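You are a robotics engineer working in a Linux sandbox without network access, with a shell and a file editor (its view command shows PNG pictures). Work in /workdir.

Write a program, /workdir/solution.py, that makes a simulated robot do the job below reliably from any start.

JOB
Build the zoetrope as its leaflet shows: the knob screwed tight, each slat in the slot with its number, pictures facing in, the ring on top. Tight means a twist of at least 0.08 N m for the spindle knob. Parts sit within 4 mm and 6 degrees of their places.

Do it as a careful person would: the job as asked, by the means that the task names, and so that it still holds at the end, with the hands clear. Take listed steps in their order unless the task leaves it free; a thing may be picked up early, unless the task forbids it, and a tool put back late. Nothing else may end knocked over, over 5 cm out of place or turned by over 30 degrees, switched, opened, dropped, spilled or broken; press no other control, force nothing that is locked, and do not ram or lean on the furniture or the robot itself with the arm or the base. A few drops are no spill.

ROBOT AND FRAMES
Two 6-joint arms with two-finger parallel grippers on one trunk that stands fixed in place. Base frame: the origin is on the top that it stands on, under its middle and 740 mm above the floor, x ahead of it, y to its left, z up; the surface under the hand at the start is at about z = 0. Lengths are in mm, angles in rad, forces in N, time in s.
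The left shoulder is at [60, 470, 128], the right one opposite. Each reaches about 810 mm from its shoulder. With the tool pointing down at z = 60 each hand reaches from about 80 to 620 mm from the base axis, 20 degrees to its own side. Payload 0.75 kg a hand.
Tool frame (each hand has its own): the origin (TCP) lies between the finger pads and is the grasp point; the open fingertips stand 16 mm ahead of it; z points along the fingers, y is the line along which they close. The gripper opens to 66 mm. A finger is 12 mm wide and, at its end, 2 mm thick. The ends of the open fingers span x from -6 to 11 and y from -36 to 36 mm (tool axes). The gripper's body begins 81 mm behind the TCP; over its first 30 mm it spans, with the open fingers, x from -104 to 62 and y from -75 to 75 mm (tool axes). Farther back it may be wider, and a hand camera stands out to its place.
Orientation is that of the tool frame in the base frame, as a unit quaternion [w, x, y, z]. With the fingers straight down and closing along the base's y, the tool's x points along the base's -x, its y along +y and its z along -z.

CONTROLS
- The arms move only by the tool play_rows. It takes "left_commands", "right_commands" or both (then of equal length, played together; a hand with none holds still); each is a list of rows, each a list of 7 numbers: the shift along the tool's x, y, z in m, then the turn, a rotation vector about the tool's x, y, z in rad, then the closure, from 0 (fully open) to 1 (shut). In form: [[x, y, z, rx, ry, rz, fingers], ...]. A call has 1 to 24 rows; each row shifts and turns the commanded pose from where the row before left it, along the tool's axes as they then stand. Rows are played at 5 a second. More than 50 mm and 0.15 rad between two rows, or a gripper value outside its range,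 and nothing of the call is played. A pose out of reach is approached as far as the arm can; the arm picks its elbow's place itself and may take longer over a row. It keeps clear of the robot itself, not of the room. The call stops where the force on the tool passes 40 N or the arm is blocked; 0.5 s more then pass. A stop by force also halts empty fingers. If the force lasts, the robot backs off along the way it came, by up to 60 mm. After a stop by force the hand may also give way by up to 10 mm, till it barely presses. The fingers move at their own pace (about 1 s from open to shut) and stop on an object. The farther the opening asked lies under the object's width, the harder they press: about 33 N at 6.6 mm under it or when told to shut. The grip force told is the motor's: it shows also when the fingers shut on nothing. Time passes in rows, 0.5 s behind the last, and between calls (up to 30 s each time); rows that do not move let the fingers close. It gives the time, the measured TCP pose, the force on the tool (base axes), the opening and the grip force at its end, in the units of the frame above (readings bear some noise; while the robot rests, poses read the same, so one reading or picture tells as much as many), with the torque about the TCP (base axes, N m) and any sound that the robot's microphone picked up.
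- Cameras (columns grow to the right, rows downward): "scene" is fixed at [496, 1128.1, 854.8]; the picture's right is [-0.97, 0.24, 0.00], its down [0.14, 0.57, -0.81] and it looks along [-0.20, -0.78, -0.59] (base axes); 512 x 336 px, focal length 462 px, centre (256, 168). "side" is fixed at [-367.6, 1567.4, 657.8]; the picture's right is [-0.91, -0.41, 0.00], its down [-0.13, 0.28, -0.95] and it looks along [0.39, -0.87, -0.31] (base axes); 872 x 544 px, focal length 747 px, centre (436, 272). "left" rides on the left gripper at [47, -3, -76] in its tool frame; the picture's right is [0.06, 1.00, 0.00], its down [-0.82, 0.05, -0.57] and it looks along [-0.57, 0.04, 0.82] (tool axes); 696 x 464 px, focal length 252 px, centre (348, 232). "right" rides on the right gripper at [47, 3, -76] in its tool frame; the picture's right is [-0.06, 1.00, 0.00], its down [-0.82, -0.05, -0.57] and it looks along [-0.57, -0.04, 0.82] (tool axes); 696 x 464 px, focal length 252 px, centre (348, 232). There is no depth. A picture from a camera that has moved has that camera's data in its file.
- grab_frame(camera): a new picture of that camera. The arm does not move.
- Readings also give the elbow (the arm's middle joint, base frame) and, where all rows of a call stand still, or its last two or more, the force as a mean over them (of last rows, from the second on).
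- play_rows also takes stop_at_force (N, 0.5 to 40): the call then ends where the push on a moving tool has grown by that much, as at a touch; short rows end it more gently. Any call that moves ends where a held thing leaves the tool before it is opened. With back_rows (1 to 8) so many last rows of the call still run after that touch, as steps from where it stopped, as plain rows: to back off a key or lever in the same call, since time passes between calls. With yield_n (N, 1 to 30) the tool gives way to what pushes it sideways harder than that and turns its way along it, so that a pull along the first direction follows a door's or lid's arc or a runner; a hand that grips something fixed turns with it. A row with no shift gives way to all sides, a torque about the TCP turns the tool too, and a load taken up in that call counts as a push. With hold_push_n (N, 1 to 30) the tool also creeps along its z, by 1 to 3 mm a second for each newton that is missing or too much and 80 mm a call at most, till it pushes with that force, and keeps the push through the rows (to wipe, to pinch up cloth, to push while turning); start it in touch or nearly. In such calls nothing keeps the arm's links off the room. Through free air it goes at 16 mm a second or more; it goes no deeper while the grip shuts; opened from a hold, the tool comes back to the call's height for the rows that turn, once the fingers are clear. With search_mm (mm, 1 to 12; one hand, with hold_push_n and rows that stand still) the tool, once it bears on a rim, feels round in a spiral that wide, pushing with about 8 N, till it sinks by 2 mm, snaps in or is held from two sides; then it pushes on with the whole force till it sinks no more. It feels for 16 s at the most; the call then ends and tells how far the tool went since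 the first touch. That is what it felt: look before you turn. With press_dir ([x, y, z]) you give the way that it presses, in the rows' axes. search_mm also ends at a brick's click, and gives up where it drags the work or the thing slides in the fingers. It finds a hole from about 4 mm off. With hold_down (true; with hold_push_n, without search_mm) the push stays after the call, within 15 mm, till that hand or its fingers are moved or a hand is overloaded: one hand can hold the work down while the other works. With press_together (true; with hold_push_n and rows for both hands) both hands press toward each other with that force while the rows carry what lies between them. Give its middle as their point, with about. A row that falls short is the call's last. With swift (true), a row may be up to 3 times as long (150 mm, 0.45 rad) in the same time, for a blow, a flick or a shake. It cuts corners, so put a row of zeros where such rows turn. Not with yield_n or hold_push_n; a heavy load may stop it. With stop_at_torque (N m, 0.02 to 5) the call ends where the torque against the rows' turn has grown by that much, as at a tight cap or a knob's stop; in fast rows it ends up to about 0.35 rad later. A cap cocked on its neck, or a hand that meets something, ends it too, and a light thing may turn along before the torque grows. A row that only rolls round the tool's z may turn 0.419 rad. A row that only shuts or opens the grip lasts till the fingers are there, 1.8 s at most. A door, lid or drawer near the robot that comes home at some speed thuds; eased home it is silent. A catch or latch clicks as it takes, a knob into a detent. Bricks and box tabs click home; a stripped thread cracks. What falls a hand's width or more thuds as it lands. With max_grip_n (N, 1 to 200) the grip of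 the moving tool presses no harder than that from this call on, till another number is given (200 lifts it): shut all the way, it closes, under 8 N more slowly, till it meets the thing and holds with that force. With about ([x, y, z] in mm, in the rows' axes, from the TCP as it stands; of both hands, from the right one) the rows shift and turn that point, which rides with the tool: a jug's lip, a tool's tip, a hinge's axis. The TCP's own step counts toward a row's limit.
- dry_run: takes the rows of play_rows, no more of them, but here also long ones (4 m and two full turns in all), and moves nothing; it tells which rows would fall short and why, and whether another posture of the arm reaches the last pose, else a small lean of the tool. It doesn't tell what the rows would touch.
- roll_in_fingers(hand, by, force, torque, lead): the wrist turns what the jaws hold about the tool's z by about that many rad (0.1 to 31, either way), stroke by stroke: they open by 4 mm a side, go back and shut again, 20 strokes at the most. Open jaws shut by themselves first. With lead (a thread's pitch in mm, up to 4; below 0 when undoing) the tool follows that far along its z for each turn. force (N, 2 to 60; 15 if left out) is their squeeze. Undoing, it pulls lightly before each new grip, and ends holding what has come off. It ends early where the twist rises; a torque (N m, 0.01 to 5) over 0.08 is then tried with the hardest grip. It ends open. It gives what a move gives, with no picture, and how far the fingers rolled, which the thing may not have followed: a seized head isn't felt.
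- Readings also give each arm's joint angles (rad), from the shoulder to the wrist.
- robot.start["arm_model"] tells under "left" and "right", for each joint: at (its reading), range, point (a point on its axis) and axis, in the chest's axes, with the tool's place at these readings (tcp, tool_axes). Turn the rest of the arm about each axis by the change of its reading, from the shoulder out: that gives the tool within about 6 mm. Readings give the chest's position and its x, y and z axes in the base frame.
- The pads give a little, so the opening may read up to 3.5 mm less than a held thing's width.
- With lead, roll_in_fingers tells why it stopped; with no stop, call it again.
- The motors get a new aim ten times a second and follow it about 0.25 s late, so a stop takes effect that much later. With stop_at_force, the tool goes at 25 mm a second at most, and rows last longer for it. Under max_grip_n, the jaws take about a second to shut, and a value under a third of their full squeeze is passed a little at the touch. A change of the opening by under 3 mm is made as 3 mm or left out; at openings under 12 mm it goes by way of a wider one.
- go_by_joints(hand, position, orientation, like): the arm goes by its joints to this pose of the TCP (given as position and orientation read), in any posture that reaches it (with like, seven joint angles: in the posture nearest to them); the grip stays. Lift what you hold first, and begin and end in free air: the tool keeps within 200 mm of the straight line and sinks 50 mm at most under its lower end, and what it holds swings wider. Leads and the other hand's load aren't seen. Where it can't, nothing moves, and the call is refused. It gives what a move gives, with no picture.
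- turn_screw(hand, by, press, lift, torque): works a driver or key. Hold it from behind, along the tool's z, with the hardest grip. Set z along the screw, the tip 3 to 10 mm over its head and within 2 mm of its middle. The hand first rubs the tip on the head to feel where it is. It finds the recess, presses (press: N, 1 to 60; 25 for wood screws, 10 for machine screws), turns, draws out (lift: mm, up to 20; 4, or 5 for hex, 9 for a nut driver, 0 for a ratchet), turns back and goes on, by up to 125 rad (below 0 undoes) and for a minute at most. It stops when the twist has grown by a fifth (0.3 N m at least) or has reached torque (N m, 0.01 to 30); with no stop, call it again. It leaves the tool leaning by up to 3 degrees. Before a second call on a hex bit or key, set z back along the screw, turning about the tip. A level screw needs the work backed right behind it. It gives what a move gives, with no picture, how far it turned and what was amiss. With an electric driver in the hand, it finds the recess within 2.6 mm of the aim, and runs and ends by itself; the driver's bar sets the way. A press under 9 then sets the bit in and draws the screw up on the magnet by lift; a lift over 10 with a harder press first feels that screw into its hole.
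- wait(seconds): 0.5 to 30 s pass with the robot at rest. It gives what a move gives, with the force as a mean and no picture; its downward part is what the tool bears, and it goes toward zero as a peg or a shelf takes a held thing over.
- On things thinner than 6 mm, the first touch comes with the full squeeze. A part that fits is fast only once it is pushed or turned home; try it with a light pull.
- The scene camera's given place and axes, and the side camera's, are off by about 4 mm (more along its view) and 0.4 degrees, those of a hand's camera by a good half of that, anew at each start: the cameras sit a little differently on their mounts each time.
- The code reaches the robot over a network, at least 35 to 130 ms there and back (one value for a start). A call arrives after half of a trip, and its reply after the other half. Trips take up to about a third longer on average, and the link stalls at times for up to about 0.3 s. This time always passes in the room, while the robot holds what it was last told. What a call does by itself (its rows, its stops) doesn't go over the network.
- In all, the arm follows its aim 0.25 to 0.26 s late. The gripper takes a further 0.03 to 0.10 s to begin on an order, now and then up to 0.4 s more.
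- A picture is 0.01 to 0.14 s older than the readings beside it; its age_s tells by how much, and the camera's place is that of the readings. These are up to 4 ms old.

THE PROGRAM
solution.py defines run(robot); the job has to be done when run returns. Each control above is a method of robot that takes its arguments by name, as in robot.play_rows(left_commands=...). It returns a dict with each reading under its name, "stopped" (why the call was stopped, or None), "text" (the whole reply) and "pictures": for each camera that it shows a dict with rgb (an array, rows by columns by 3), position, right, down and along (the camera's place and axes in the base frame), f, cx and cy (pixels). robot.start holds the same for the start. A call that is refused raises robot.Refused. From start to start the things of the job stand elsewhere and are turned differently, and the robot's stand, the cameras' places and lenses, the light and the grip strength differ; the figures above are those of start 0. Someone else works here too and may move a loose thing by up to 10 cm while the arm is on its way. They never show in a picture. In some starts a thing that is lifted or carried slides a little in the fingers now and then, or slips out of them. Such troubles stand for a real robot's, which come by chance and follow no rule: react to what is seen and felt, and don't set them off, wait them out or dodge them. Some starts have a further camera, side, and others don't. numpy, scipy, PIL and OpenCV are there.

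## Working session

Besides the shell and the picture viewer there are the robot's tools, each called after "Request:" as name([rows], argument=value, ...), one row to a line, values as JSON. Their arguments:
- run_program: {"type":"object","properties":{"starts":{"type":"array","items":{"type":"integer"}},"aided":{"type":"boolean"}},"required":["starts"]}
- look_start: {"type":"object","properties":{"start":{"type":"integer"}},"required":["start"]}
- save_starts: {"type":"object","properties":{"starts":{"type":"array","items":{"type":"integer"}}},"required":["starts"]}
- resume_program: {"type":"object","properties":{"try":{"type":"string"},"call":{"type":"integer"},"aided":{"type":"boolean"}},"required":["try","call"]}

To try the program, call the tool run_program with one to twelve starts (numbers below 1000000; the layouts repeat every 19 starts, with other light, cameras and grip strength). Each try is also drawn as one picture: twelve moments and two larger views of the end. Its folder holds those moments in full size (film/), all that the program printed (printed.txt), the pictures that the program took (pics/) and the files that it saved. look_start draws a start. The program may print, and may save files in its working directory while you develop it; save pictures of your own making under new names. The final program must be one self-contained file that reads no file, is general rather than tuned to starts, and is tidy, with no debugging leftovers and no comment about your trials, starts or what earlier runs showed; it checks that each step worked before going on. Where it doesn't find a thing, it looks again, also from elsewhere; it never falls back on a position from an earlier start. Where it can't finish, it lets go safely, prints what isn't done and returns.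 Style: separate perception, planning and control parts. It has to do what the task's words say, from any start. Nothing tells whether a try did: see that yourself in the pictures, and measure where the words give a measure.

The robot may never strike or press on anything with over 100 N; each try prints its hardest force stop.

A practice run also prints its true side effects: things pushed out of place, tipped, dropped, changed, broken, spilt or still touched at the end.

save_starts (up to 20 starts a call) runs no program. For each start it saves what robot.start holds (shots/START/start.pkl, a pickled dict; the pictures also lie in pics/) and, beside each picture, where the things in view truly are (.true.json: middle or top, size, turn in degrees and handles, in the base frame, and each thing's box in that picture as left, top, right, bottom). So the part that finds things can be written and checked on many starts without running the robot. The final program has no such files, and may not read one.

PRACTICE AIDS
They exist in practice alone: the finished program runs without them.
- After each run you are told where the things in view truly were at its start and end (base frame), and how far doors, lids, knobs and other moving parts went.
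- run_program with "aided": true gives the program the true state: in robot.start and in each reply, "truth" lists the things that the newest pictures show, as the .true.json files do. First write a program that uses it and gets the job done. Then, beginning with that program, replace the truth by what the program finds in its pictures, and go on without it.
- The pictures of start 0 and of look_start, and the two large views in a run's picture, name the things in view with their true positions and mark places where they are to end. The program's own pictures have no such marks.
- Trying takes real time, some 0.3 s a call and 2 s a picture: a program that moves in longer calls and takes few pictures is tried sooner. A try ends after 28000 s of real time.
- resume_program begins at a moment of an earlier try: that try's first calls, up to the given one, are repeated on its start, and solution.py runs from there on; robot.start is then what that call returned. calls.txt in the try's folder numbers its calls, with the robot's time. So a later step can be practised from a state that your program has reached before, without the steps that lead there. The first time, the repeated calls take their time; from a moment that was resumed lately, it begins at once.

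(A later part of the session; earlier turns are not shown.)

```bash
cd /workdir && cat src/55_grips.py src/50_plan.py
```

```text
# ======================================================================================
# Planning: grips, and where to put things
# ======================================================================================

STAND_OFF = 45.0
YAWS = np.arange(-180, 180, 15) * DEG
Grip = namedtuple("Grip", "arm hold gap")     # hold: the tool's pose in the part's frame


def grip_width(name):
    if name in TUBES:
        return 2 * TUBES[name].radius
    widths = {"foot": 2 * SPINDLE_RADIUS, "disc": 2 * HUB_RADIUS, "ring": RING_RADIUS + 1 - RING_INNER}
    return widths.get(name, SLAT_THICKNESS)


def pinch(point, axes, depth, middle=PAD_MIDDLE):
    """The tool's pose with a point between its pads, so deep behind the fingertips."""
    return pose(point, axes) @ pose((-middle, 0, depth - FINGER_TIP))


def tube_grips(name, frame):
    """(cost, pose) of the ways to take a small part by its round wall; a lying one so that it can be stood up."""
    def overreach(lean, depth, under):
        return max(0, 1.5 + 5 * abs(math.sin(lean)) + depth * math.cos(lean) - under)

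    radius, height = TUBES[name][:2]
    centre, lying = middle_of(name, frame), tilt_of(frame) > 45 * DEG
    under = radius if lying else height / 2
    if lying:
        ways = itertools.product(heading(frame[:3, 2]) + np.array([0, math.pi]), np.array([55, 48, 42, -35]) * DEG)
    else:
        ways = itertools.product(YAWS, np.array([0, 20, 32, 44, 54, -20, -32]) * DEG)
    for yaw, lean in ways:
        depth = np.clip((under - 1.5 - 5 * abs(math.sin(lean))) / math.cos(lean), 3, 8)
        point, axes = centre + overreach(lean, depth, under) * Z, tool_axes(yaw, lean)
        if lying:
            point -= overreach(math.pi / 2 - abs(lean), depth, height / 2) * np.sign(lean) * toward(yaw)
        else:
            axes = turn_onto(Z, frame[:3, 2]) @ axes
        middle = 0 if name == "knob" and not lean else PAD_MIDDLE
        yield (0 if lying or not lean else 3 + 2 * lean ** 2), pinch(point, axes, depth, middle)


def grips(name, frame):
    """(cost, pose) of the ways to take a part."""
    if name in TUBES:
        return list(tube_grips(name, frame))
    if name == "ring":
        wall = (RING_RADIUS + 1 + RING_INNER) / 2
        holds = [pinch(wall * toward(yaw) + 3 * Z, tool_axes(yaw + sign * math.pi / 2), 0)
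                 for yaw in YAWS for sign in (1, -1)]
    elif name in NUMBERS:
        holds = [pinch(SLAT_HEIGHT * Z, tool_axes(sign * math.pi / 2), 17) for sign in (1, -1)]
    elif name == "foot":
        return [(3 * lean, frame @ pinch(62 * Z, tool_axes(yaw, lean), 8))
                for yaw in YAWS for lean in np.array([0, 14, 28]) * DEG]
    else:
        holds = [pinch(12 * Z, tool_axes(yaw), 0) for yaw in YAWS]
    return [(0, frame @ hold) for hold in holds]


def work_seat(planner):
    """The place on the disc's rim at which both hands set slats in best; x points outward."""
    def cost(seat):
        options = [(0, tool, 25 * seat[:3, 0]) for _, tool in grips(1, seat)]
        return max(planner.best_pose(arm, options, room, 25)[0] for arm in planner.arms) + 0.05 * seat[0, 0]

    scene = planner.scene
    room = Room(scene, planner.cloud(scene.mounted), hand_hulls(20))
    rim_top = pose(SLOT_RADIUS * X + (SEATS["disc"] + RIM_TOP) * Z)
    return min((pose(scene.axis, turn(angle * Z)) @ rim_top for angle in YAWS), key=cost)


def turn_to_work(planner, number):
    """How far the disc has to turn to bring a slot to the work place."""
    return wrapped(heading(work_seat(planner)[:3, 0]) - heading(planner.scene.seat(number)[:3, 0]))


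def choose_grip(planner, name):
    """The hand and the hold that make a part easiest to take and to mount."""
    def onward(arm, hold):
        if name in NUMBERS:
            swung = turned_about(scene.axis, 45 * DEG * Z) @ work
            return planner.effort(arm, work @ hold) + 5 * (planner.effort(arm, swung @ hold) == math.inf)
        if name == "disc":
            on_spindle = pose(scene.axis + SPINDLE_TOP * Z, work[:3, :3] @ turn(30 * DEG * Z))
            return min(3, planner.effort(arm, on_spindle @ hold))
        return max((planner.effort(arm, pose(spot, frame[:3, :3]) @ hold) for spot in way), default=0)

    scene, best = planner.scene, (math.inf, None)
    frame, work, way = scene.frame(name), work_seat(planner), way_to_better_site(planner) if name == "foot" else []
    sunk = scene.floor(frame[:3, 3]) - carry(frame, np.concatenate(bodies(name)))[:, 2].min()
    frame = shifted(frame, max(0, sunk) * Z)
    for arm, spare in itertools.product([arm for arm in planner.arms if not arm.load], (22, 12)):
        gap = grip_width(name) + spare
        options = [(cost + 6 / spare + onward(arm, inverse(frame) @ tool), tool, STAND_OFF * Z)
                   for cost, tool in grips(name, frame)]
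        cost, tool = planner.best_pose(arm, options, planner.room(arm, gap, [name], other_hand=False))
        if cost < best[0]:
            best = cost, Grip(arm, inverse(frame) @ tool, gap)
    if best[1] is None:
        raise Trouble(f"no hand can take the {title(name)}")
    return best[1]


def choose_centring(planner, offset):
    """The grip on the ring, where it belongs, whose fingers close along its offset and so push it back."""
    seat, best = planner.scene.seat("ring"), (math.inf, None)
    gap = grip_width("ring") + 14 + 2 * length(offset)
    options = [(20 * (tool[:3, 0] @ unit(offset)) ** 2, tool, STAND_OFF * Z) for _, tool in grips("ring", seat)]
    for arm in planner.arms:
        cost, tool = planner.best_pose(arm, options, planner.room(arm, gap, planner.scene.mounted, other_hand=False))
        if cost < best[0]:
            best = cost, Grip(arm, inverse(seat) @ tool, gap)
    if best[1] is None:
        raise Trouble("no hand can centre the ring")
    return best[1]


def choose_placing(planner, arm, place, turn_cost=0.0):
    """(cost, frame) of the part in hand standing at a place, turned as suits the arm best."""
    options = [(turn_cost * yaw ** 2, place @ pose(axes=turn(yaw * Z)) @ inverse(arm.in_hand), 35 * Z) for yaw in YAWS]
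    room = Room(planner.scene, planner.cloud([arm.load, *planner.scene.mounted]), hand_hulls(arm.gap + 16))
    cost, tool = planner.best_pose(arm, options, room)
    return cost, None if tool is None else tool @ arm.in_hand


def spot_gaps(planner, spots, but=()):
    """How far each spot on the table is from the nearest thing or board's edge."""
    edges = [carry(board, BOARD_EDGES) for board in planner.scene.boards.values()]
    cloud = np.concatenate([planner.cloud(but), *edges])
    return cKDTree(cloud[cloud[:, 2] < 150, :2]).query(np.asarray(spots)[..., :2])[0]


def free_spots(planner, arm, room):
    """Spots in a hand's easy reach with this much room round them, the handiest first."""
    middle = arm.chain.shoulder * (1, 1, 0) + 330 * toward(-np.sign(arm.chain.shoulder[1]) * 0.6)
    spots = box(np.arange(-220, 161, 20), np.arange(-200, 201, 20), [0])
    spots = middle + spots[np.argsort(np.linalg.norm(spots, axis=1), kind="stable")]
    return spots[(spot_gaps(planner, spots) > room) & (np.abs(spots[:, 1]) < abs(arm.chain.shoulder[1]) - room / 2)]


def choose_spot(planner, arm):
    """The frame in which to stand the part in hand on a free spot."""
    radius = np.linalg.norm(np.concatenate(bodies(arm.load))[:, :2], axis=1).max()
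    drop = max(0, 1 - carry(inverse(arm.in_hand), hand_hulls(arm.gap)[0])[:, 2].min())      # the fingers may stand out
    best = math.inf, None
    for spot in free_spots(planner, arm, radius + 30):
        option = choose_placing(planner, arm, pose(spot + (planner.scene.floor(spot) + drop) * Z))
        best = min(best, option, key=lambda each: each[0])
        if best[0] < 2:
            return best[1]
    if best[1] is None:
        raise Trouble(f"there is no room to put the {title(arm.load)} down")
    return best[1]


def choose_cloth_way(planner, arm, start, goal):
    """A hand's poses at both ends for carrying a cloth unturned; the fingertips stay above any part under it."""
    def best(place, yaw):
        point = place + (planner.scene.floor(place) + 17) * Z
        options = [(3 * lean ** 2, pinch(point, tool_axes(yaw, lean), 0), CLOTH_HANG * Z)
                   for lean in np.arange(0, 41, 8) * DEG]
        return planner.best_pose(arm, options, room)

    room = Room(planner.scene, planner.cloud(["cloth", *TUBES]), hand_hulls(FULL_GAP))
    ways = [(best(start, yaw), best(goal, yaw)) for yaw in YAWS]
    (_, first), (_, second) = min(ways, key=lambda way: way[0][0] + way[1][0])
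    if first is None or second is None:
        raise Trouble("the cloth is out of reach")
    return first, second


def way_to_better_site(planner):
    """Spots through which to slide the foot, ending where both hands reach it clearly better; none if all is well."""
    def cost(spots):
        reach = np.max([np.linalg.norm((spots - arm.chain.shoulder)[..., :2], axis=-1) for arm in planner.arms], 0)
        return reach + 0.15 * np.linalg.norm(spots - start, axis=-1)

    def open_from(first, spots):
        shares = np.linspace(0, 1, 12)[:, None]
        gaps = spot_gaps(planner, first + shares[..., None] * (spots - first), planner.scene.mounted) - FOOT_RADIUS
        return spots[(gaps > np.minimum(18, gaps[0] - 2 + 30 * shares)).all(0)]

    start, sites = planner.scene.axis, box(np.arange(235, 340, 5), np.arange(-60, 100, 5), [0])
    sites = sites[cost(sites) < cost(start) - 15]
    ways = [[site] for site in open_from(start, sites)]
    ways += [[via, site] for via in open_from(start, start + 35 * rim(8)) for site in open_from(via, sites)]
    return min(ways, key=lambda way: cost(way[-1]) + 15 * len(way) + 0.01 * length(way[-1] - way[0]), default=[])


def title(name):
    return f"slat {name}" if name in NUMBERS else name


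def choose_turning(planner, angle):
    """The grip, on the disc's rim or on a slat in it, for turning it by this angle; and the width that it takes."""
    scene, best = planner.scene, (math.inf, None, None)
    disc, onward = scene.frame("disc"), turned_about(scene.axis, angle * Z)
    for arm, number in itertools.product([arm for arm in planner.arms if not arm.load], NUMBERS):
        seated = number in scene.mounted
        width = SLAT_THICKNESS if seated else DISC_RADIUS - RIM_INNER
        tip = (0, 0, SLAT_HEIGHT - SLOT_DEPTH - 17) if seated else ((DISC_RADIUS + RIM_INNER) / 2 - SLOT_RADIUS, 0, -6)
        tools = [disc @ slot_frame(number) @ pinch(tip, tool_axes(sign * math.pi / 2), 0) for sign in (1, -1)]
        options = [(planner.effort(arm, onward @ tool), tool, STAND_OFF * Z) for tool in tools
                   if abs(wrapped(heading(-tool[:3, 0]) - heading(tool[:3, 3] - arm.chain.shoulder)) + angle) < 2.6]
        cost, tool = planner.best_pose(arm, options, planner.room(arm, width + 14, ["disc", number], other_hand=False))
        if cost < best[0]:
            best = cost, Grip(arm, inverse(disc) @ tool, width + 14), width
    if best[1] is None:
        raise Trouble("no hand can turn the disc")
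    return best[1:]


# ======================================================================================
# Planning: room to move
# ======================================================================================

SIDE_WALL = -602.0      # the y beyond which the wall on the right may stand
ELBOW_LIMIT = SIDE_WALL + 57.0
FIXTURES = [drum(50, 0, 100), drum(25, 100, 500)]       # the robot's mast
ARM_BASE = [drum(108, 0, 8), drum(68, 0, 170)]
HANGING_CLOTH = [drum(0.85 * CLOTH_RADIUS, -CLOTH_HANG, 0)]
BOARD = box((BOARD_NEAR, BOARD_FAR), (-BOARD_HALF, BOARD_HALF), (0, RACK_BAR))
RACK = box((-10, 10), (-BOARD_HALF, BOARD_HALF), (BOARD_TOP, RACK_BAR))
BOARD_EDGES = np.r_[box(np.arange(BOARD_NEAR, BOARD_FAR, 5), (-BOARD_HALF, BOARD_HALF), [BOARD_TOP]),
                    box((BOARD_NEAR, BOARD_FAR), np.arange(-BOARD_HALF, BOARD_HALF + 1, 5), [BOARD_TOP])]


def surface(hulls, spacing):
    """Points spread over the faces of convex bodies."""
    points = []
    for corners in hulls:
        for a, b, c in corners[ConvexHull(corners).simplices]:
            count = 1 + int(max(length(b - a), length(c - a), length(c - b)) / spacing)
            points += [a + ((b - a) * i + (c - a) * j) / count for i in range(count + 1) for j in range(count + 1 - i)]
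    points = np.array(points)
    return points[np.unique(np.round(points / spacing), axis=0, return_index=True)[1]]


@functools.lru_cache(None)
def surface_of(name):
    special = {"mast": FIXTURES, "arm base": ARM_BASE, "rack": [RACK], "hand": hand_hulls(FULL_GAP)}
    return surface(special.get(name) or bodies(name), 14 if name in ("leaflet", "mast", "arm base", "hand") else 5)


def hand_hulls(gap):
    """The two fingers, the gripper's body and the wrist."""
    finger = np.concatenate([box(xs, (gap / 2, gap / 2 + thickness), [z]) for xs, thickness, z in (
        ((-1, 9), 2, FINGER_TIP), ((-8, 13), 11, -4), ((-29, 30), 29, -50), ((-29, 30), 30, -80))])
    body = np.r_[box((-106, 62), (-28, 28), (-79, -150)), box((-24, 24), (-75, 75), (-76, -115))]
    return [finger, finger * (1, -1, 1), body, box((-45, 45), (-45, 45), (-150, -245))]


class Room:
    """Tells how near a hand, with what it holds, comes to the things round it."""

    def __init__(self, scene, cloud, hulls, hanging=None):
        self.scene, self.cloud, self.corners = scene, cloud.astype(np.float32), np.concatenate(hulls)
        self.hanging = hanging and Room(scene, cloud, hanging)
        self.planes = [np.unique(np.round(ConvexHull(hull).equations, 4), axis=0).astype(np.float32) for hull in hulls]
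        self.extent = self.corners.min(0) - 60, self.corners.max(0) + 60

    def side_gap(self, tool):
        local = (self.cloud - tool[:3, 3].astype(np.float32)) @ tool[:3, :3].astype(np.float32)
        local = local[((local > self.extent[0]) & (local < self.extent[1])).all(1)].T
        xs, ys, _ = carry(tool, self.corners).T
        to_wall = min(60.0, ys.min() - SIDE_WALL, self.scene.far_wall - xs.max())
        return min(float((planes[:, :3] @ local + planes[:, 3:]).max(0).min(initial=to_wall)) for planes in self.planes)

    def floor_gap(self, tool, skirt=2.0):
        corners = carry(tool, self.corners)
        return float((corners[:, 2] - self.scene.floor(corners, skirt)).min())

    def gap(self, tool):
        below = self.hanging.gap(pose(tool[:3, 3])) if self.hanging else math.inf
        return min(self.side_gap(tool), self.floor_gap(tool) - 8, below)


class Planner:
    """Chooses poses for the hands, and ways between them."""

    MARGINS = (22.0, 13.0, 6.0)

    def __init__(self, scene, arms):
        self.scene, self.arms = scene, arms

    def cloud(self, but=()):
        """Points on everything that stands on the table."""
        frames = [*self.scene.things(but).items(), ("mast", pose()), *(("rack", b) for b in self.scene.boards.values())]
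        frames += [("arm base", pose(arm.chain.shoulder * (1, 1, 0))) for arm in self.arms]
        return np.concatenate([carry(frame, surface_of(name)) for name, frame in frames])

    def room(self, arm, gap=None, but=(), other_hand=True):
        clouds = [self.cloud([*but, *(each.load for each in self.arms)])]
        hulls = hand_hulls(arm.gap if gap is None else gap)
        for other in self.arms:
            if other is not arm and other_hand:
                clouds.append(carry(other.tool, surface_of("hand")))
                if other.load:
                    clouds.append(carry(other.tool @ other.in_hand, surface_of(other.load)))
        if arm.load == "cloth":
            return Room(self.scene, np.concatenate(clouds), hulls, HANGING_CLOTH)
        if arm.load:
            hulls.append(carry(arm.in_hand, np.concatenate(bodies(arm.load))))
        return Room(self.scene, np.concatenate(clouds), hulls)

    def effort(self, arm, tool):
        """How awkward a pose is for an arm; infinite where it is out of reach."""
        joints = arm.calibration.joints_for(arm.side, tool, 0.07)
        if joints is None or joints[4] < 0.25 or arm.chain.elbow_y(joints) < ELBOW_LIMIT:
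            return math.inf
        bend = joints[2] - arm.chain.kink
        cost = 4 * max(0, 1.15 - bend) ** 2 + 2 * max(0, bend - 2.4) ** 2 + 0.12 * joints[5] ** 2 + 0.3 * joints[3] ** 2
        cramped = joints[2] > 2.65 or length((carry(tool, -100 * Z) - arm.chain.shoulder)[:2]) < 180
        return cost + 10 * cramped + 3 * sum(np.abs(joints - shunned).max() < 0.2 for shunned in arm.shunned)

    def best_pose(self, arm, options, room, enough=10.0):
        """Of (cost, pose, stand-off) options, the cheapest with room, as (cost, pose); or (inf, None)."""
        best = math.inf, None
        for cost, tool, off in sorted(options, key=lambda option: option[0]):
            if cost >= best[0]:
                break
            if room.floor_gap(tool) < 0.5:
                continue
            cost += max(self.effort(arm, end) for end in (tool, shifted(tool, off)))
            if cost < best[0]:
                gap = min(room.side_gap(shifted(tool, off * share)) for share in (0, 0.3, 0.6, 1))
                cost += 6 * max(0, 1 - gap / enough) ** 2 + sum(room.floor_gap(tool, skirt) < 0 for skirt in (5, 8, 12))
                if gap > 0.15 * enough and cost < best[0]:
                    best = cost, tool
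        return best

    def viewpoint(self, arm, point, distance, swing=0.0, lean=10 * DEG, row=105):
        """A pose from which the hand's camera has a point in its open upper part, or None."""
        ray = CAMERA[arm.side][:3, :3] @ unit([0, (row - 232) / 252, 1])
        facing, options = heading(point - arm.chain.shoulder) + swing, []
        for yaw, tip, far in itertools.product(np.arange(-180, 180, 20) * DEG, np.arange(-30, 50, 15) * DEG, (1, 1.3)):
            axes = tool_axes(facing + yaw, lean + tip)
            tool = pose(point - axes @ (CAMERA[arm.side][:3, 3] + far * distance * ray), axes)
            options.append((yaw ** 2 + 3 * tip ** 2 + 3 * (far - 1), tool, 0 * Z))
        return self.best_pose(arm, options, self.room(arm), 40)[1]

    def route(self, arm, goal):
        """Joint angles through which the arm reaches the goal's with as much room to spare as can be had."""
        room = self.room(arm)
        for margin in self.MARGINS:
            corners = self.route_with(arm, goal, room, margin)
            if corners:
                return corners
        raise Trouble(f"the {arm.side} hand has no free way")

    def route_with(self, arm, goal, room, margin):
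        """The shortest way that keeps a margin from things, except near ends that are nearer to them; or None."""
        def true_tool(joints):
            return arm.calibration.true_tool(arm.side, joints, arm.chain.forward(joints))

        def apart(first, second):
            twist = twist_between(first, second)
            return length(twist[3:]) + 130 * length(twist[:3])

        def spare(joints):
            tool = true_tool(joints)
            needed = min(margin, *(gap - 3 + margin / 110 * apart(end, tool) for end, gap in ends))
            return min(room.gap(tool) - needed, arm.chain.elbow_y(joints) - ELBOW_LIMIT + 12)

        def is_open(first, second):
            span, share = 600 * np.abs(second - first)[:3].sum() + 250 * np.abs(second - first)[3:].sum() + 1, 0.0
            while share < 1:
                extra = spare(first + share * (second - first))
                if extra < 0:
                    return False
                share += (10 + extra) / span
            return True

        ends = [(tool, room.gap(tool)) for tool in (arm.tool, true_tool(goal))]
        if is_open(arm.joints, goal):
            return [goal]
        nodes = [arm.joints, goal] + [via for via in self.vias(arm, goal) if spare(via) > 0]
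        places = np.array([arm.chain.forward(node)[:3, 3] for node in nodes]) * (1, 1, 1.6)
        costs = np.linalg.norm(places[:, None] - places, axis=2) + 30
        costs += 40 * np.linalg.norm(np.array(nodes)[:, None] - nodes, axis=2)
        checked = set()
        while True:
            before, path = dijkstra(costs, indices=0, return_predecessors=True)[1], [1]
            if before[1] < 0:
                return None
            while path[0]:
                path.insert(0, before[path[0]])
            for leg in set(zip(path, path[1:])) - checked:
                checked.add(leg)
                if not is_open(nodes[leg[0]], nodes[leg[1]]):
                    costs[leg] = 0
                    break
            else:
                return [nodes[index] for index in path[1:]]

    def vias(self, arm, goal):
        """Joint angles of poses along the way, raised and drawn in."""
        for share in (0, 0.25, 0.5, 0.75, 1):
            tool = arm.chain.forward(arm.joints + share * (goal - arm.joints))
            out = (tool[:3, 3] - arm.chain.shoulder) * (1, 1, 0)
            for rise, radius in itertools.product((0, 35, 80, 150), (length(out), length(out) - 60, 390, 290)):
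                joints = arm.chain.solve(shifted(tool, rise * Z + unit(out) * radius - out), 0.05)
                if joints is not None and (rise or radius != length(out)):
                    yield joints
```

```bash
cd /workdir && cat src/80_handle.py
```

```text
# ======================================================================================
# Control: handling the parts
# ======================================================================================

def tolerance(tilt, yaw, across, height):
    return np.array([tilt * DEG, tilt * DEG, yaw * DEG, across, across, height])


class Fitter:
    """Takes parts, carries them and fits them."""

    TOUCHED = spread(np.array([0.5, 0.5, 3]) * DEG, (0.8, 0.8, 0.1))    # how far a touch may shift the disc
    STROKE = 2.55       # the wrist rolls from minus this to plus this
    TIGHT = 0.2         # N m as the wrist reads it, its own friction included
    SEATED = np.array([6, 6, 3.5])          # how far from its seat a part may show that the spindle or a slot guides
    CENTRED = np.array([3.6, 3.6, 3.0])     # the same for the ring, which has play on the slats

    def __init__(self, calibration, scene, planner, mover, lookout):
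        self.calibration, self.scene, self.planner = calibration, scene, planner
        self.mover, self.lookout = mover, lookout
        self.last_arm = None        # the one that mounted the newest part

    # ----- taking and letting go

    @staticmethod
    def descend(arm, tool):
        """Lowers the open hand to a pose, anew where it strays sideways. False where something keeps it higher."""
        for _ in range(3):
            arm.glide(arm.above(tool, 12))
            arm.settle(arm.above(tool, 12), tolerance(1.2, 2, 0.9, 2.5))
            for _ in range(3):
                left = arm.tool[2, 3] - tool[2, 3]
                if not 1.2 < left < 17 or not arm.lower(left, 1 + int(left / 5), free=left > 6):
                    break
            arm.relax()
            off = arm.tool[:3, 3] - tool[:3, 3]
            if off[2] > 4 or length(off[:2]) < 2.5:
                break
        return off[2] < 4

    def close_on(self, arm, tool, width):
        """Lowers the open hand to a pose and shuts it. False, with the hand open again, where it missed the thing."""
        gap = arm.gap
        if self.descend(arm, tool):
            arm.set_gap(0)
            if max(width - 4.2, 0.9) < arm.gap < width + 2:
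                return True
        else:
            arm.shunned.append(arm.joints)
        arm.set_gap(gap)
        self.rise(arm)
        return False

    def rise(self, arm, height=STAND_OFF):
        """Lifts the hand straight up, or by the shoulder alone where that is out of reach."""
        if self.calibration.joints_for(arm.side, shifted(arm.tool, height * Z), 0.04) is None:
            arm.lower(-height, 6, free=True)
        else:
            arm.glide(shifted(arm.tool, height * Z), 10)

    def check_grip(self, arm):
        name = arm.load
        if arm.gap < max(grip_width(name) - 5, 0.9):
            arm.load = None
            self.scene.hints[name] = [arm.tool[:3, 3] * (1, 1, 0), *self.scene.hints.get(name, [])]
            raise Trouble(f"the {title(name)} slipped out of the hand")

    def get_clear(self, arm):
        """Frees a hand after a step has failed."""
        if arm.load and arm.load != "cloth":
            with contextlib.suppress(Trouble):
                self.check_grip(arm)
        if not arm.load:
            arm.set_gap(min(FULL_GAP, arm.gap + 14))
        if self.planner.room(arm).gap(arm.tool) < 15:
            self.rise(arm)

    def let_go(self, arm, spare=16):
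        arm.relax()
        arm.set_gap(grip_width(arm.load) + spare)
        arm.load = None

    def leave_mounted(self, arm, spare=16):
        self.last_arm = arm
        self.scene.mounted.append(arm.load)
        self.let_go(arm, spare)

    def take_hold(self, name):
        """Shuts a hand on a loose part; gives the arm, and the tool's pose in the part's frame."""
        for _ in range(6):
            if self.scene.frame(name) is None:
                self.lookout.find(name)
            planned = self.scene.frame(name)
            if planned is None:
                raise Trouble(f"the {title(name)} is nowhere to be seen")
            arm, hold, gap = choose_grip(self.planner, name)
            arm.set_gap(gap)
            self.mover.travel(arm, shifted(planned @ hold, STAND_OFF * Z))
            if not self.lookout.refit(arm.look(), name):
                self.lookout.find(name)
                continue
            change = twist_between(planned, self.scene.frame(name))
            if length(change[3:]) > 8 or length(change[:3]) > 8 * DEG:
                continue
            if self.close_on(arm, self.scene.frame(name) @ hold, grip_width(name)):
                return arm, hold
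            self.lookout.find(name)
        raise Trouble(f"the {title(name)} could not be taken")

    def pick(self, name):
        """Takes a loose part and lifts it; gives the arm that holds it."""
        for arm in self.mover.arms:
            if arm.load == name:
                return arm
        arm, hold = self.take_hold(name)
        off = twist_between(pose(), inverse(arm.tool) @ self.scene.frame(name) @ hold)
        off *= (0, 1, 0, 1, 0, 1)       # the pads square the rest
        arm.load, arm.in_hand = name, twisted(pose(), off) @ inverse(hold)
        arm.as_taken, arm.origin = arm.in_hand, self.scene.frame(name)
        self.scene.forget(name)
        self.rise(arm, 60 if name in NUMBERS else STAND_OFF)
        self.check_grip(arm)
        return arm

    def put_down(self, arm, frame):
        """Stands the part in hand in a free place, or a slat in its rack."""
        name, tool = arm.load, frame @ inverse(arm.in_hand)
        clear, across = (RACK_BAR - BOARD_TOP + 6, 0.7) if name in NUMBERS else (8, 2)
        self.mover.travel(arm, shifted(tool, (clear + 32) * Z))
        for miss in self.misses() * 1.6:
            arm.glide(shifted(tool, miss + (clear + 2) * Z), 10)
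            arm.settle(arm.above(shifted(tool, miss), clear), tolerance(1, 2 * across, across, 2.5), arm.in_hand[:3, 3])
            self.check_grip(arm)
            arm.lower(arm.load_frame[2, 3] - frame[2, 3] + 4)
            if name not in NUMBERS or arm.load_frame[2, 3] < RACK_BAR - 5:
                break
        place = arm.load_frame[:3, 3]
        frame = pose((*place[:2], self.scene.floor(place)), frame[:3, :3])
        self.let_go(arm)
        if name in self.lookout.LOOSE:
            self.calibration.set_landmark(name, frame, self.lookout.LOOSE[name] / 400)
        else:
            self.scene.places[name] = frame
        self.rise(arm, 55)

    def put_aside(self, arm):
        if arm.load in TUBES and arm.in_hand[2, 2] > 0:
            arm.in_hand = arm.in_hand @ pose(TUBES[arm.load].height * Z, turn(math.pi * X))
        self.put_down(arm, choose_spot(self.planner, arm))

    def put_back(self, arm):
        if arm.load in NUMBERS:
            self.put_down(arm, arm.origin)
        elif arm.load == "cloth":
            self.lay_cloth(arm, arm.origin)
        elif arm.load:
            self.put_aside(arm)

    def pick_upright(self, name):
        """Takes a part with the fingers along its axis; one that needs a slanted grip is stood up first."""
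        for _ in range(3):
            arm = self.pick(name)
            if arm.in_hand[2, 2] < -math.cos(10 * DEG):
                return arm
            self.put_aside(arm)
        raise Trouble(f"the {name} does not stay upright")

    def bring_foot_near(self):
        """Slides the foot, which is too heavy to carry, to where both hands reach it well."""
        if not way_to_better_site(self.planner):
            return
        arm, _ = self.take_hold("foot")
        for spot in way_to_better_site(self.planner):
            start = arm.tool
            arm.drag(spot - self.scene.axis)
            self.scene.landmarks["foot"] = shifted(self.scene.frame("foot"), (arm.tool - start)[:3, 3] * (1, 1, 0))
        self.calibration.loosen("foot", spread(0, (3, 3, 0)))
        arm.set_gap(30)
        self.rise(arm, 65)
        self.lookout.study(arm, "foot", self.lookout.STUDY[:2])

    # ----- cloths

    def carry_cloth(self, arm, start, goal, deeper=0.0):
        """Pinches a cloth's middle, lifts it clear and lays it down at another place."""
        first, second = choose_cloth_way(self.planner, arm, start, goal)
        arm.set_gap(FULL_GAP)
        self.mover.travel(arm, shifted(first, 2 * CLOTH_HEIGHT * Z))
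        arm.glide(shifted(first, -deeper * Z), 10)
        arm.set_gap(0)
        arm.load, arm.in_hand, arm.origin = "cloth", pose(), first
        self.scene.places.pop("cloth", None)
        self.rise(arm, CLOTH_HANG)
        self.lay_cloth(arm, second)

    def lay_cloth(self, arm, tool):
        self.mover.travel(arm, shifted(tool, CLOTH_HANG * Z))
        arm.glide(tool, 10)
        self.let_go(arm, FULL_GAP)
        self.rise(arm, 2 * CLOTH_HEIGHT)

    def take_cloth_off(self, home):
        """Lays a cloth on a free spot."""
        arm = self.mover.nearest(home)[0]
        for deeper, spot in itertools.product((0, 6, 12), free_spots(self.planner, arm, CLOTH_RADIUS + 15)[:1]):
            self.carry_cloth(arm, home, spot, deeper)
            if self.lookout.cloth_near(home) is None:
                self.scene.places["cloth"] = pose(spot)
                return
        raise Trouble("the cloth cannot be taken off")

    def put_cloth_back(self, home):
        """Lays the cloth where it was, and shifts it while its middle shows too far from there."""
        arm, spot = self.mover.nearest(home)[0], self.scene.frame("cloth")[:3, 3]
        for deeper in (6, 6, 12, 12):
            self.carry_cloth(arm, spot, home, deeper)
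            middle = self.lookout.cloth_near(home)
            if middle is not None:
                if length(middle - home) < 25:
                    return
                spot = middle
        raise Trouble("the cloth is not back in its place")

    # ----- the parts on the spindle

    def lower_onto_spindle(self, arm, yaw, miss):
        """Sets the part in hand on the spindle's tip. Gives the function from its height to the tool's pose."""
        def tool_at(height):
            return pose(self.scene.axis + miss + height * Z, turn(yaw * Z)) @ inverse(arm.in_hand)

        for _ in range(4):
            before = self.scene.axis
            if length(twist_between(arm.tool, tool_at(SPINDLE_TOP + 16))[3:]) > 20:
                self.mover.travel(arm, tool_at(SPINDLE_TOP + 25))
            arm.glide(tool_at(SPINDLE_TOP + 12))
            self.check_grip(arm)
            view = self.lookout.check_load(arm)
            self.lookout.confirm_base(arm, None if arm.load == "disc" else view)
            if length(self.scene.axis - before) < 6:
                break
        arm.settle(arm.above(tool_at(SPINDLE_TOP), 6), tolerance(0.8, 4, 0.45, 2), arm.in_hand[:3, 3], 10)
        arm.lower(arm.load_frame[2, 3] - SPINDLE_TOP + (7 if arm.load == "knob" else 10), 5)
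        self.check_grip(arm)
        base = self.scene.base
        self.calibration.loosen(base, self.TOUCHED if base == "disc" else spread(0, (0.6, 0.6, 0)))
        return tool_at

    @staticmethod
    def misses():
        """The shifts of the aim for one try after another."""
        return np.r_[np.zeros((2, 3)), rim(4), rim(4) @ turn(math.pi / 4 * Z) * 1.8]

    def slip_on(self, name):
        """Puts the bearing, the disc or the spacer on the spindle."""
        if "disc" not in self.scene.mounted:
            self.bring_foot_near()
        arm = self.pick_upright(name)
        slot_one_at_work = work_seat(self.planner)[:3, :3] @ turn(30 * DEG * Z)
        _, frame = choose_placing(self.planner, arm, pose(self.scene.axis + SPINDLE_TOP * Z, slot_one_at_work),
                                  0.8 if name == "disc" else 0)
        if frame is None:
            raise Trouble("the spindle is out of reach")
        for miss in self.misses():
            tool_at = self.lower_onto_spindle(arm, heading(frame[:3, 0]), miss)
            if SPINDLE_TOP - 4.5 < arm.load_frame[2, 3] < SPINDLE_TOP - 1.5:
                arm.lower(10)
            if arm.load_frame[2, 3] > SPINDLE_TOP - 4.5 and name != "disc":
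                arm.feel_round(3)
            if arm.load_frame[2, 3] < SPINDLE_TOP - 4.5:
                break
            self.rise(arm, 14)
        else:
            raise Trouble(f"the {name} does not go onto the spindle")
        arm.glide(tool_at(SEATS[name] - 3), 6, free=False)
        if name == "disc":
            frame = pose(self.scene.axis + SEATS[name] * Z, turn(heading(arm.load_frame[:3, 0]) * Z))
            self.calibration.set_landmark(name, frame, spread(np.array([1, 1, 8]) * DEG, (1.5, 1.5, 0.3)))
        self.leave_mounted(arm)
        arm.glide(tool_at(SPINDLE_TOP + 25))

    def check_disc(self):
        """Has both hands measure the disc in its place, which also readies them for the work on it."""
        self.lookout.study(self.last_arm, "disc", self.lookout.STUDY[:2])
        self.lookout.study(self.mover.other(self.last_arm), "disc")

    def check_seat(self, name):
        """Looks whether a part that was let go sits in its place; one that doesn't counts as loose again."""
        allowed = self.CENTRED if name == "ring" else self.SEATED
        offset = self.lookout.offset_from_seat(self.last_arm, name, allowed)
        if offset is None or length(offset / allowed) > 1:
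            self.scene.mounted.remove(name)
            self.scene.hints[name] = [self.scene.seat(name)[:3, 3]]
            if offset is not None and name != "knob":
                self.scene.places[name] = shifted(self.scene.seat(name), offset)
            raise Trouble(f"the {title(name)} does not sit in its place")

    def start_knob(self):
        """Turns the knob onto the thread, and pulls to feel that it has taken."""
        arm = self.pick_upright("knob")
        facing = heading(self.scene.axis - arm.chain.shoulder)
        yaw = heading((pose(axes=tool_axes(facing + self.STROKE)) @ arm.in_hand)[:3, 0])
        for miss in self.misses():
            self.lower_onto_spindle(arm, yaw, miss)
            arm.roll(self.STROKE - arm.aim[5], 0.3)
            resting = arm.tool[2, 3]
            arm.relax()
            arm.lower(-6, 2)
            risen = arm.tool[2, 3] - resting
            self.check_grip(arm)
            if risen < 2.5:
                break
            self.rise(arm, 14)
            arm.roll(-self.STROKE - arm.aim[5])
        else:
            raise Trouble("the knob does not take the thread")
        arm.lower(4, 1)
        self.leave_mounted(arm)

    def tighten_knob(self):
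        """Turns the knob stroke by stroke till the wrist feels it tight."""
        arm, height, wide = self.last_arm, SEATS["knob"] + FINGER_TIP + 2.5, grip_width("knob") + 16
        for _ in range(14):
            arm.set_gap(wide)
            if length(arm.tool[:3, 3] - self.scene.axis - height * Z) > 15:
                self.lookout.confirm_base(arm)
                axes = tool_axes(heading(self.scene.axis - arm.chain.shoulder))
                self.mover.travel(arm, pose(self.scene.axis + (height + STAND_OFF) * Z, axes))
                arm.set_gap(wide)
            arm.roll(-self.STROKE - arm.aim[5])
            self.calibration.loosen("disc", self.TOUCHED)
            self.lookout.sight(arm.look(), "disc")
            axes = turn_onto(arm.tool[:3, 2], -Z) @ arm.tool[:3, :3]
            arm.settle(pose(self.scene.axis + height * Z, axes), tolerance(0.8, 6, 0.7, 1.5))
            arm.set_gap(0)
            if arm.gap < grip_width("knob") - 5:
                self.scene.mounted.remove("knob")
                raise Trouble("the knob is not on the spindle")
            arm.lower(3, 1)
            if not arm.roll(self.STROKE - arm.aim[5], 0.22, stop_at_torque=0.12) or abs(arm.moment[2]) > 0.12:
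                for _ in range(12):
                    arm.roll(0.04)
                    if abs(arm.moment[2]) > self.TIGHT:
                        arm.set_gap(wide)
                        arm.relax()
                        self.rise(arm)
                        self.calibration.loosen("disc", spread(np.array([0.5, 0.5, 20]) * DEG, (1.5, 1.5, 0.1)))
                        return
        raise Trouble("the knob does not get tight")

    # ----- the slats

    def swing_round(self, arm, angle):
        """Carries the hand round the spindle, as far as it reaches, and with it the disc that it has hold of."""
        count, start = 1 + int(abs(angle) / (5 * DEG)), arm.tool
        corners = [arm.joints]
        with contextlib.suppress(Trouble):
            for i in range(count):
                corners.append(arm.joints_for(turned_about(self.scene.axis, angle * (i + 1) / count * Z) @ start))
        arm.follow(corners, 12, free=False)
        angle = wrapped(heading(arm.tool[:3, 3] - self.scene.axis) - heading(start[:3, 3] - self.scene.axis))
        self.scene.turn_disc(angle)
        self.calibration.loosen("disc", self.TOUCHED)

    def bring_slot_round(self, number):
        """Turns the disc, by its rim or by a slat, till a slot is near the work place."""
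        for _ in range(6):
            angle = turn_to_work(self.planner, number)
            if abs(angle) < 20 * DEG and self.lookout.dial_read:
                return
            if abs(angle) >= 20 * DEG:
                angle = float(np.clip(angle, -1.7, 1.7))
                (arm, hold, gap), width = choose_turning(self.planner, angle)
                arm.set_gap(gap)
                self.mover.travel(arm, shifted(self.scene.frame("disc") @ hold, STAND_OFF * Z))
                before = self.scene.frame("disc")
                seen = self.lookout.sight(arm.look(), "disc")
                if seen and length(twist_between(before, self.scene.frame("disc")) * (0, 0, 60, 1, 1, 1)) < 8 \
                        and self.close_on(arm, self.scene.frame("disc") @ hold, width):
                    self.swing_round(arm, angle)
                    arm.relax()
                    arm.set_gap(gap)
                    self.rise(arm)
            self.lookout.confirm_base(self.mover.nearest(self.scene.axis)[0])
        raise Trouble(f"slot {number} does not come round")

    def insert_slat(self, number):
        self.bring_slot_round(number)
        arm = self.pick(number)

        def mouth():
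            frame = self.scene.frame("disc") @ slot_frame(number)
            return pose(frame[:3, 3], turn(heading(frame[:3, 0]) * Z))

        def tool_at(height, out=0.0, along=0.0):
            return mouth() @ pose((out, along, height)) @ inverse(arm.in_hand)

        def depth():
            return mouth()[2, 3] - arm.load_frame[2, 3]

        for attempt, (out, along, _) in enumerate(self.misses() * (1, 1.6, 0)):
            if attempt in (2, 6):
                self.rise(arm, 80)
                self.lookout.check_slat_face(arm)
                self.mover.park(self.mover.other(arm))
            for _ in range(4):
                before = mouth()
                if length(twist_between(arm.tool, tool_at(10, 10))[3:]) > 20:
                    beside = [tool_at(14, away) for away in (35, 28, 21)]
                    self.mover.travel(arm, max(beside, key=self.planner.room(arm).gap))
                arm.glide(tool_at(10, 21))
                self.check_grip(arm)
                self.lookout.confirm_base(arm, self.lookout.check_load(arm))
                if length(mouth()[:3, 3] - before[:3, 3]) < 6:
                    break
            arm.glide(tool_at(7, out, along), 10)
            arm.settle(arm.above(tool_at(0, out, along), 5), tolerance(1, 1.2, 0.6, 2.2), arm.in_hand[:3, 3])
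            arm.lower(9 - depth(), 4)
            self.calibration.loosen("disc", self.TOUCHED)
            self.check_grip(arm)
            if depth() > 3:
                arm.lower(SLOT_DEPTH + 6 - depth())
                if depth() > SLOT_DEPTH - 3:
                    break
            self.rise(arm, depth() + 10)
        else:
            raise Trouble(f"slat {number} does not go into its slot")
        if number + 1 in NUMBERS:
            arm.relax()
            self.swing_round(arm, np.clip(turn_to_work(self.planner, number + 1), -0.9, 0.9))
            arm.lower(4, 1)
        self.leave_mounted(arm, 14)
        self.rise(arm)

    # ----- the ring

    def lay_ring(self):
        arm = self.pick("ring")
        tops = SEATS["disc"] + RIM_TOP - SLOT_DEPTH + SLAT_HEIGHT
        _, frame = choose_placing(self.planner, arm, self.scene.seat("ring"))
        if frame is None:
            raise Trouble("the drum is out of reach")

        def tool_at(height, miss=0):
            return pose(self.scene.axis + miss + height * Z, frame[:3, :3]) @ inverse(arm.in_hand)

        for miss in self.misses() * 2:
            for _ in range(4):
                before = self.scene.axis
                if length(twist_between(arm.tool, tool_at(tops + 15))[3:]) > 20:
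                    self.mover.travel(arm, tool_at(tops + 28))
                self.check_grip(arm)
                self.lookout.check_load(arm, self.lookout.confirm_base(arm))
                if length(self.scene.axis - before) < 6:
                    break
            arm.glide(tool_at(tops + 8, miss), 10)
            arm.settle(arm.above(tool_at(tops - 4, miss), 10), tolerance(0.7, 4, 0.8, 2.5), arm.in_hand[:3, 3])
            arm.lower(arm.load_frame[2, 3] - SEATS["ring"] + 5, 6)
            self.calibration.loosen("disc", self.TOUCHED)
            if arm.load_frame[2, 3] < SEATS["ring"] + 4:
                break
            self.rise(arm, 20)
        else:
            raise Trouble("the ring does not go over the slats")
        self.leave_mounted(arm, 14)
        self.rise(arm)

    def centre_ring(self):
        """Pushes the ring to the middle by closing the fingers loosely round its wall; a firm grip would swing it."""
        for _ in range(4):
            offset = self.lookout.offset_from_seat(self.last_arm, "ring", 0.6 * self.CENTRED)
            if offset is None or length(offset / self.CENTRED) < 0.6 or offset[2] > self.CENTRED[2]:
                return
            arm, hold, gap = choose_centring(self.planner, offset * (1, 1, 0))
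            self.last_arm, tool = arm, self.scene.seat("ring") @ hold
            arm.set_gap(gap)
            self.mover.travel(arm, shifted(tool, STAND_OFF * Z))
            if self.descend(arm, tool):
                arm.set_gap(grip_width("ring"))
                arm.set_gap(gap)
            self.rise(arm)
```

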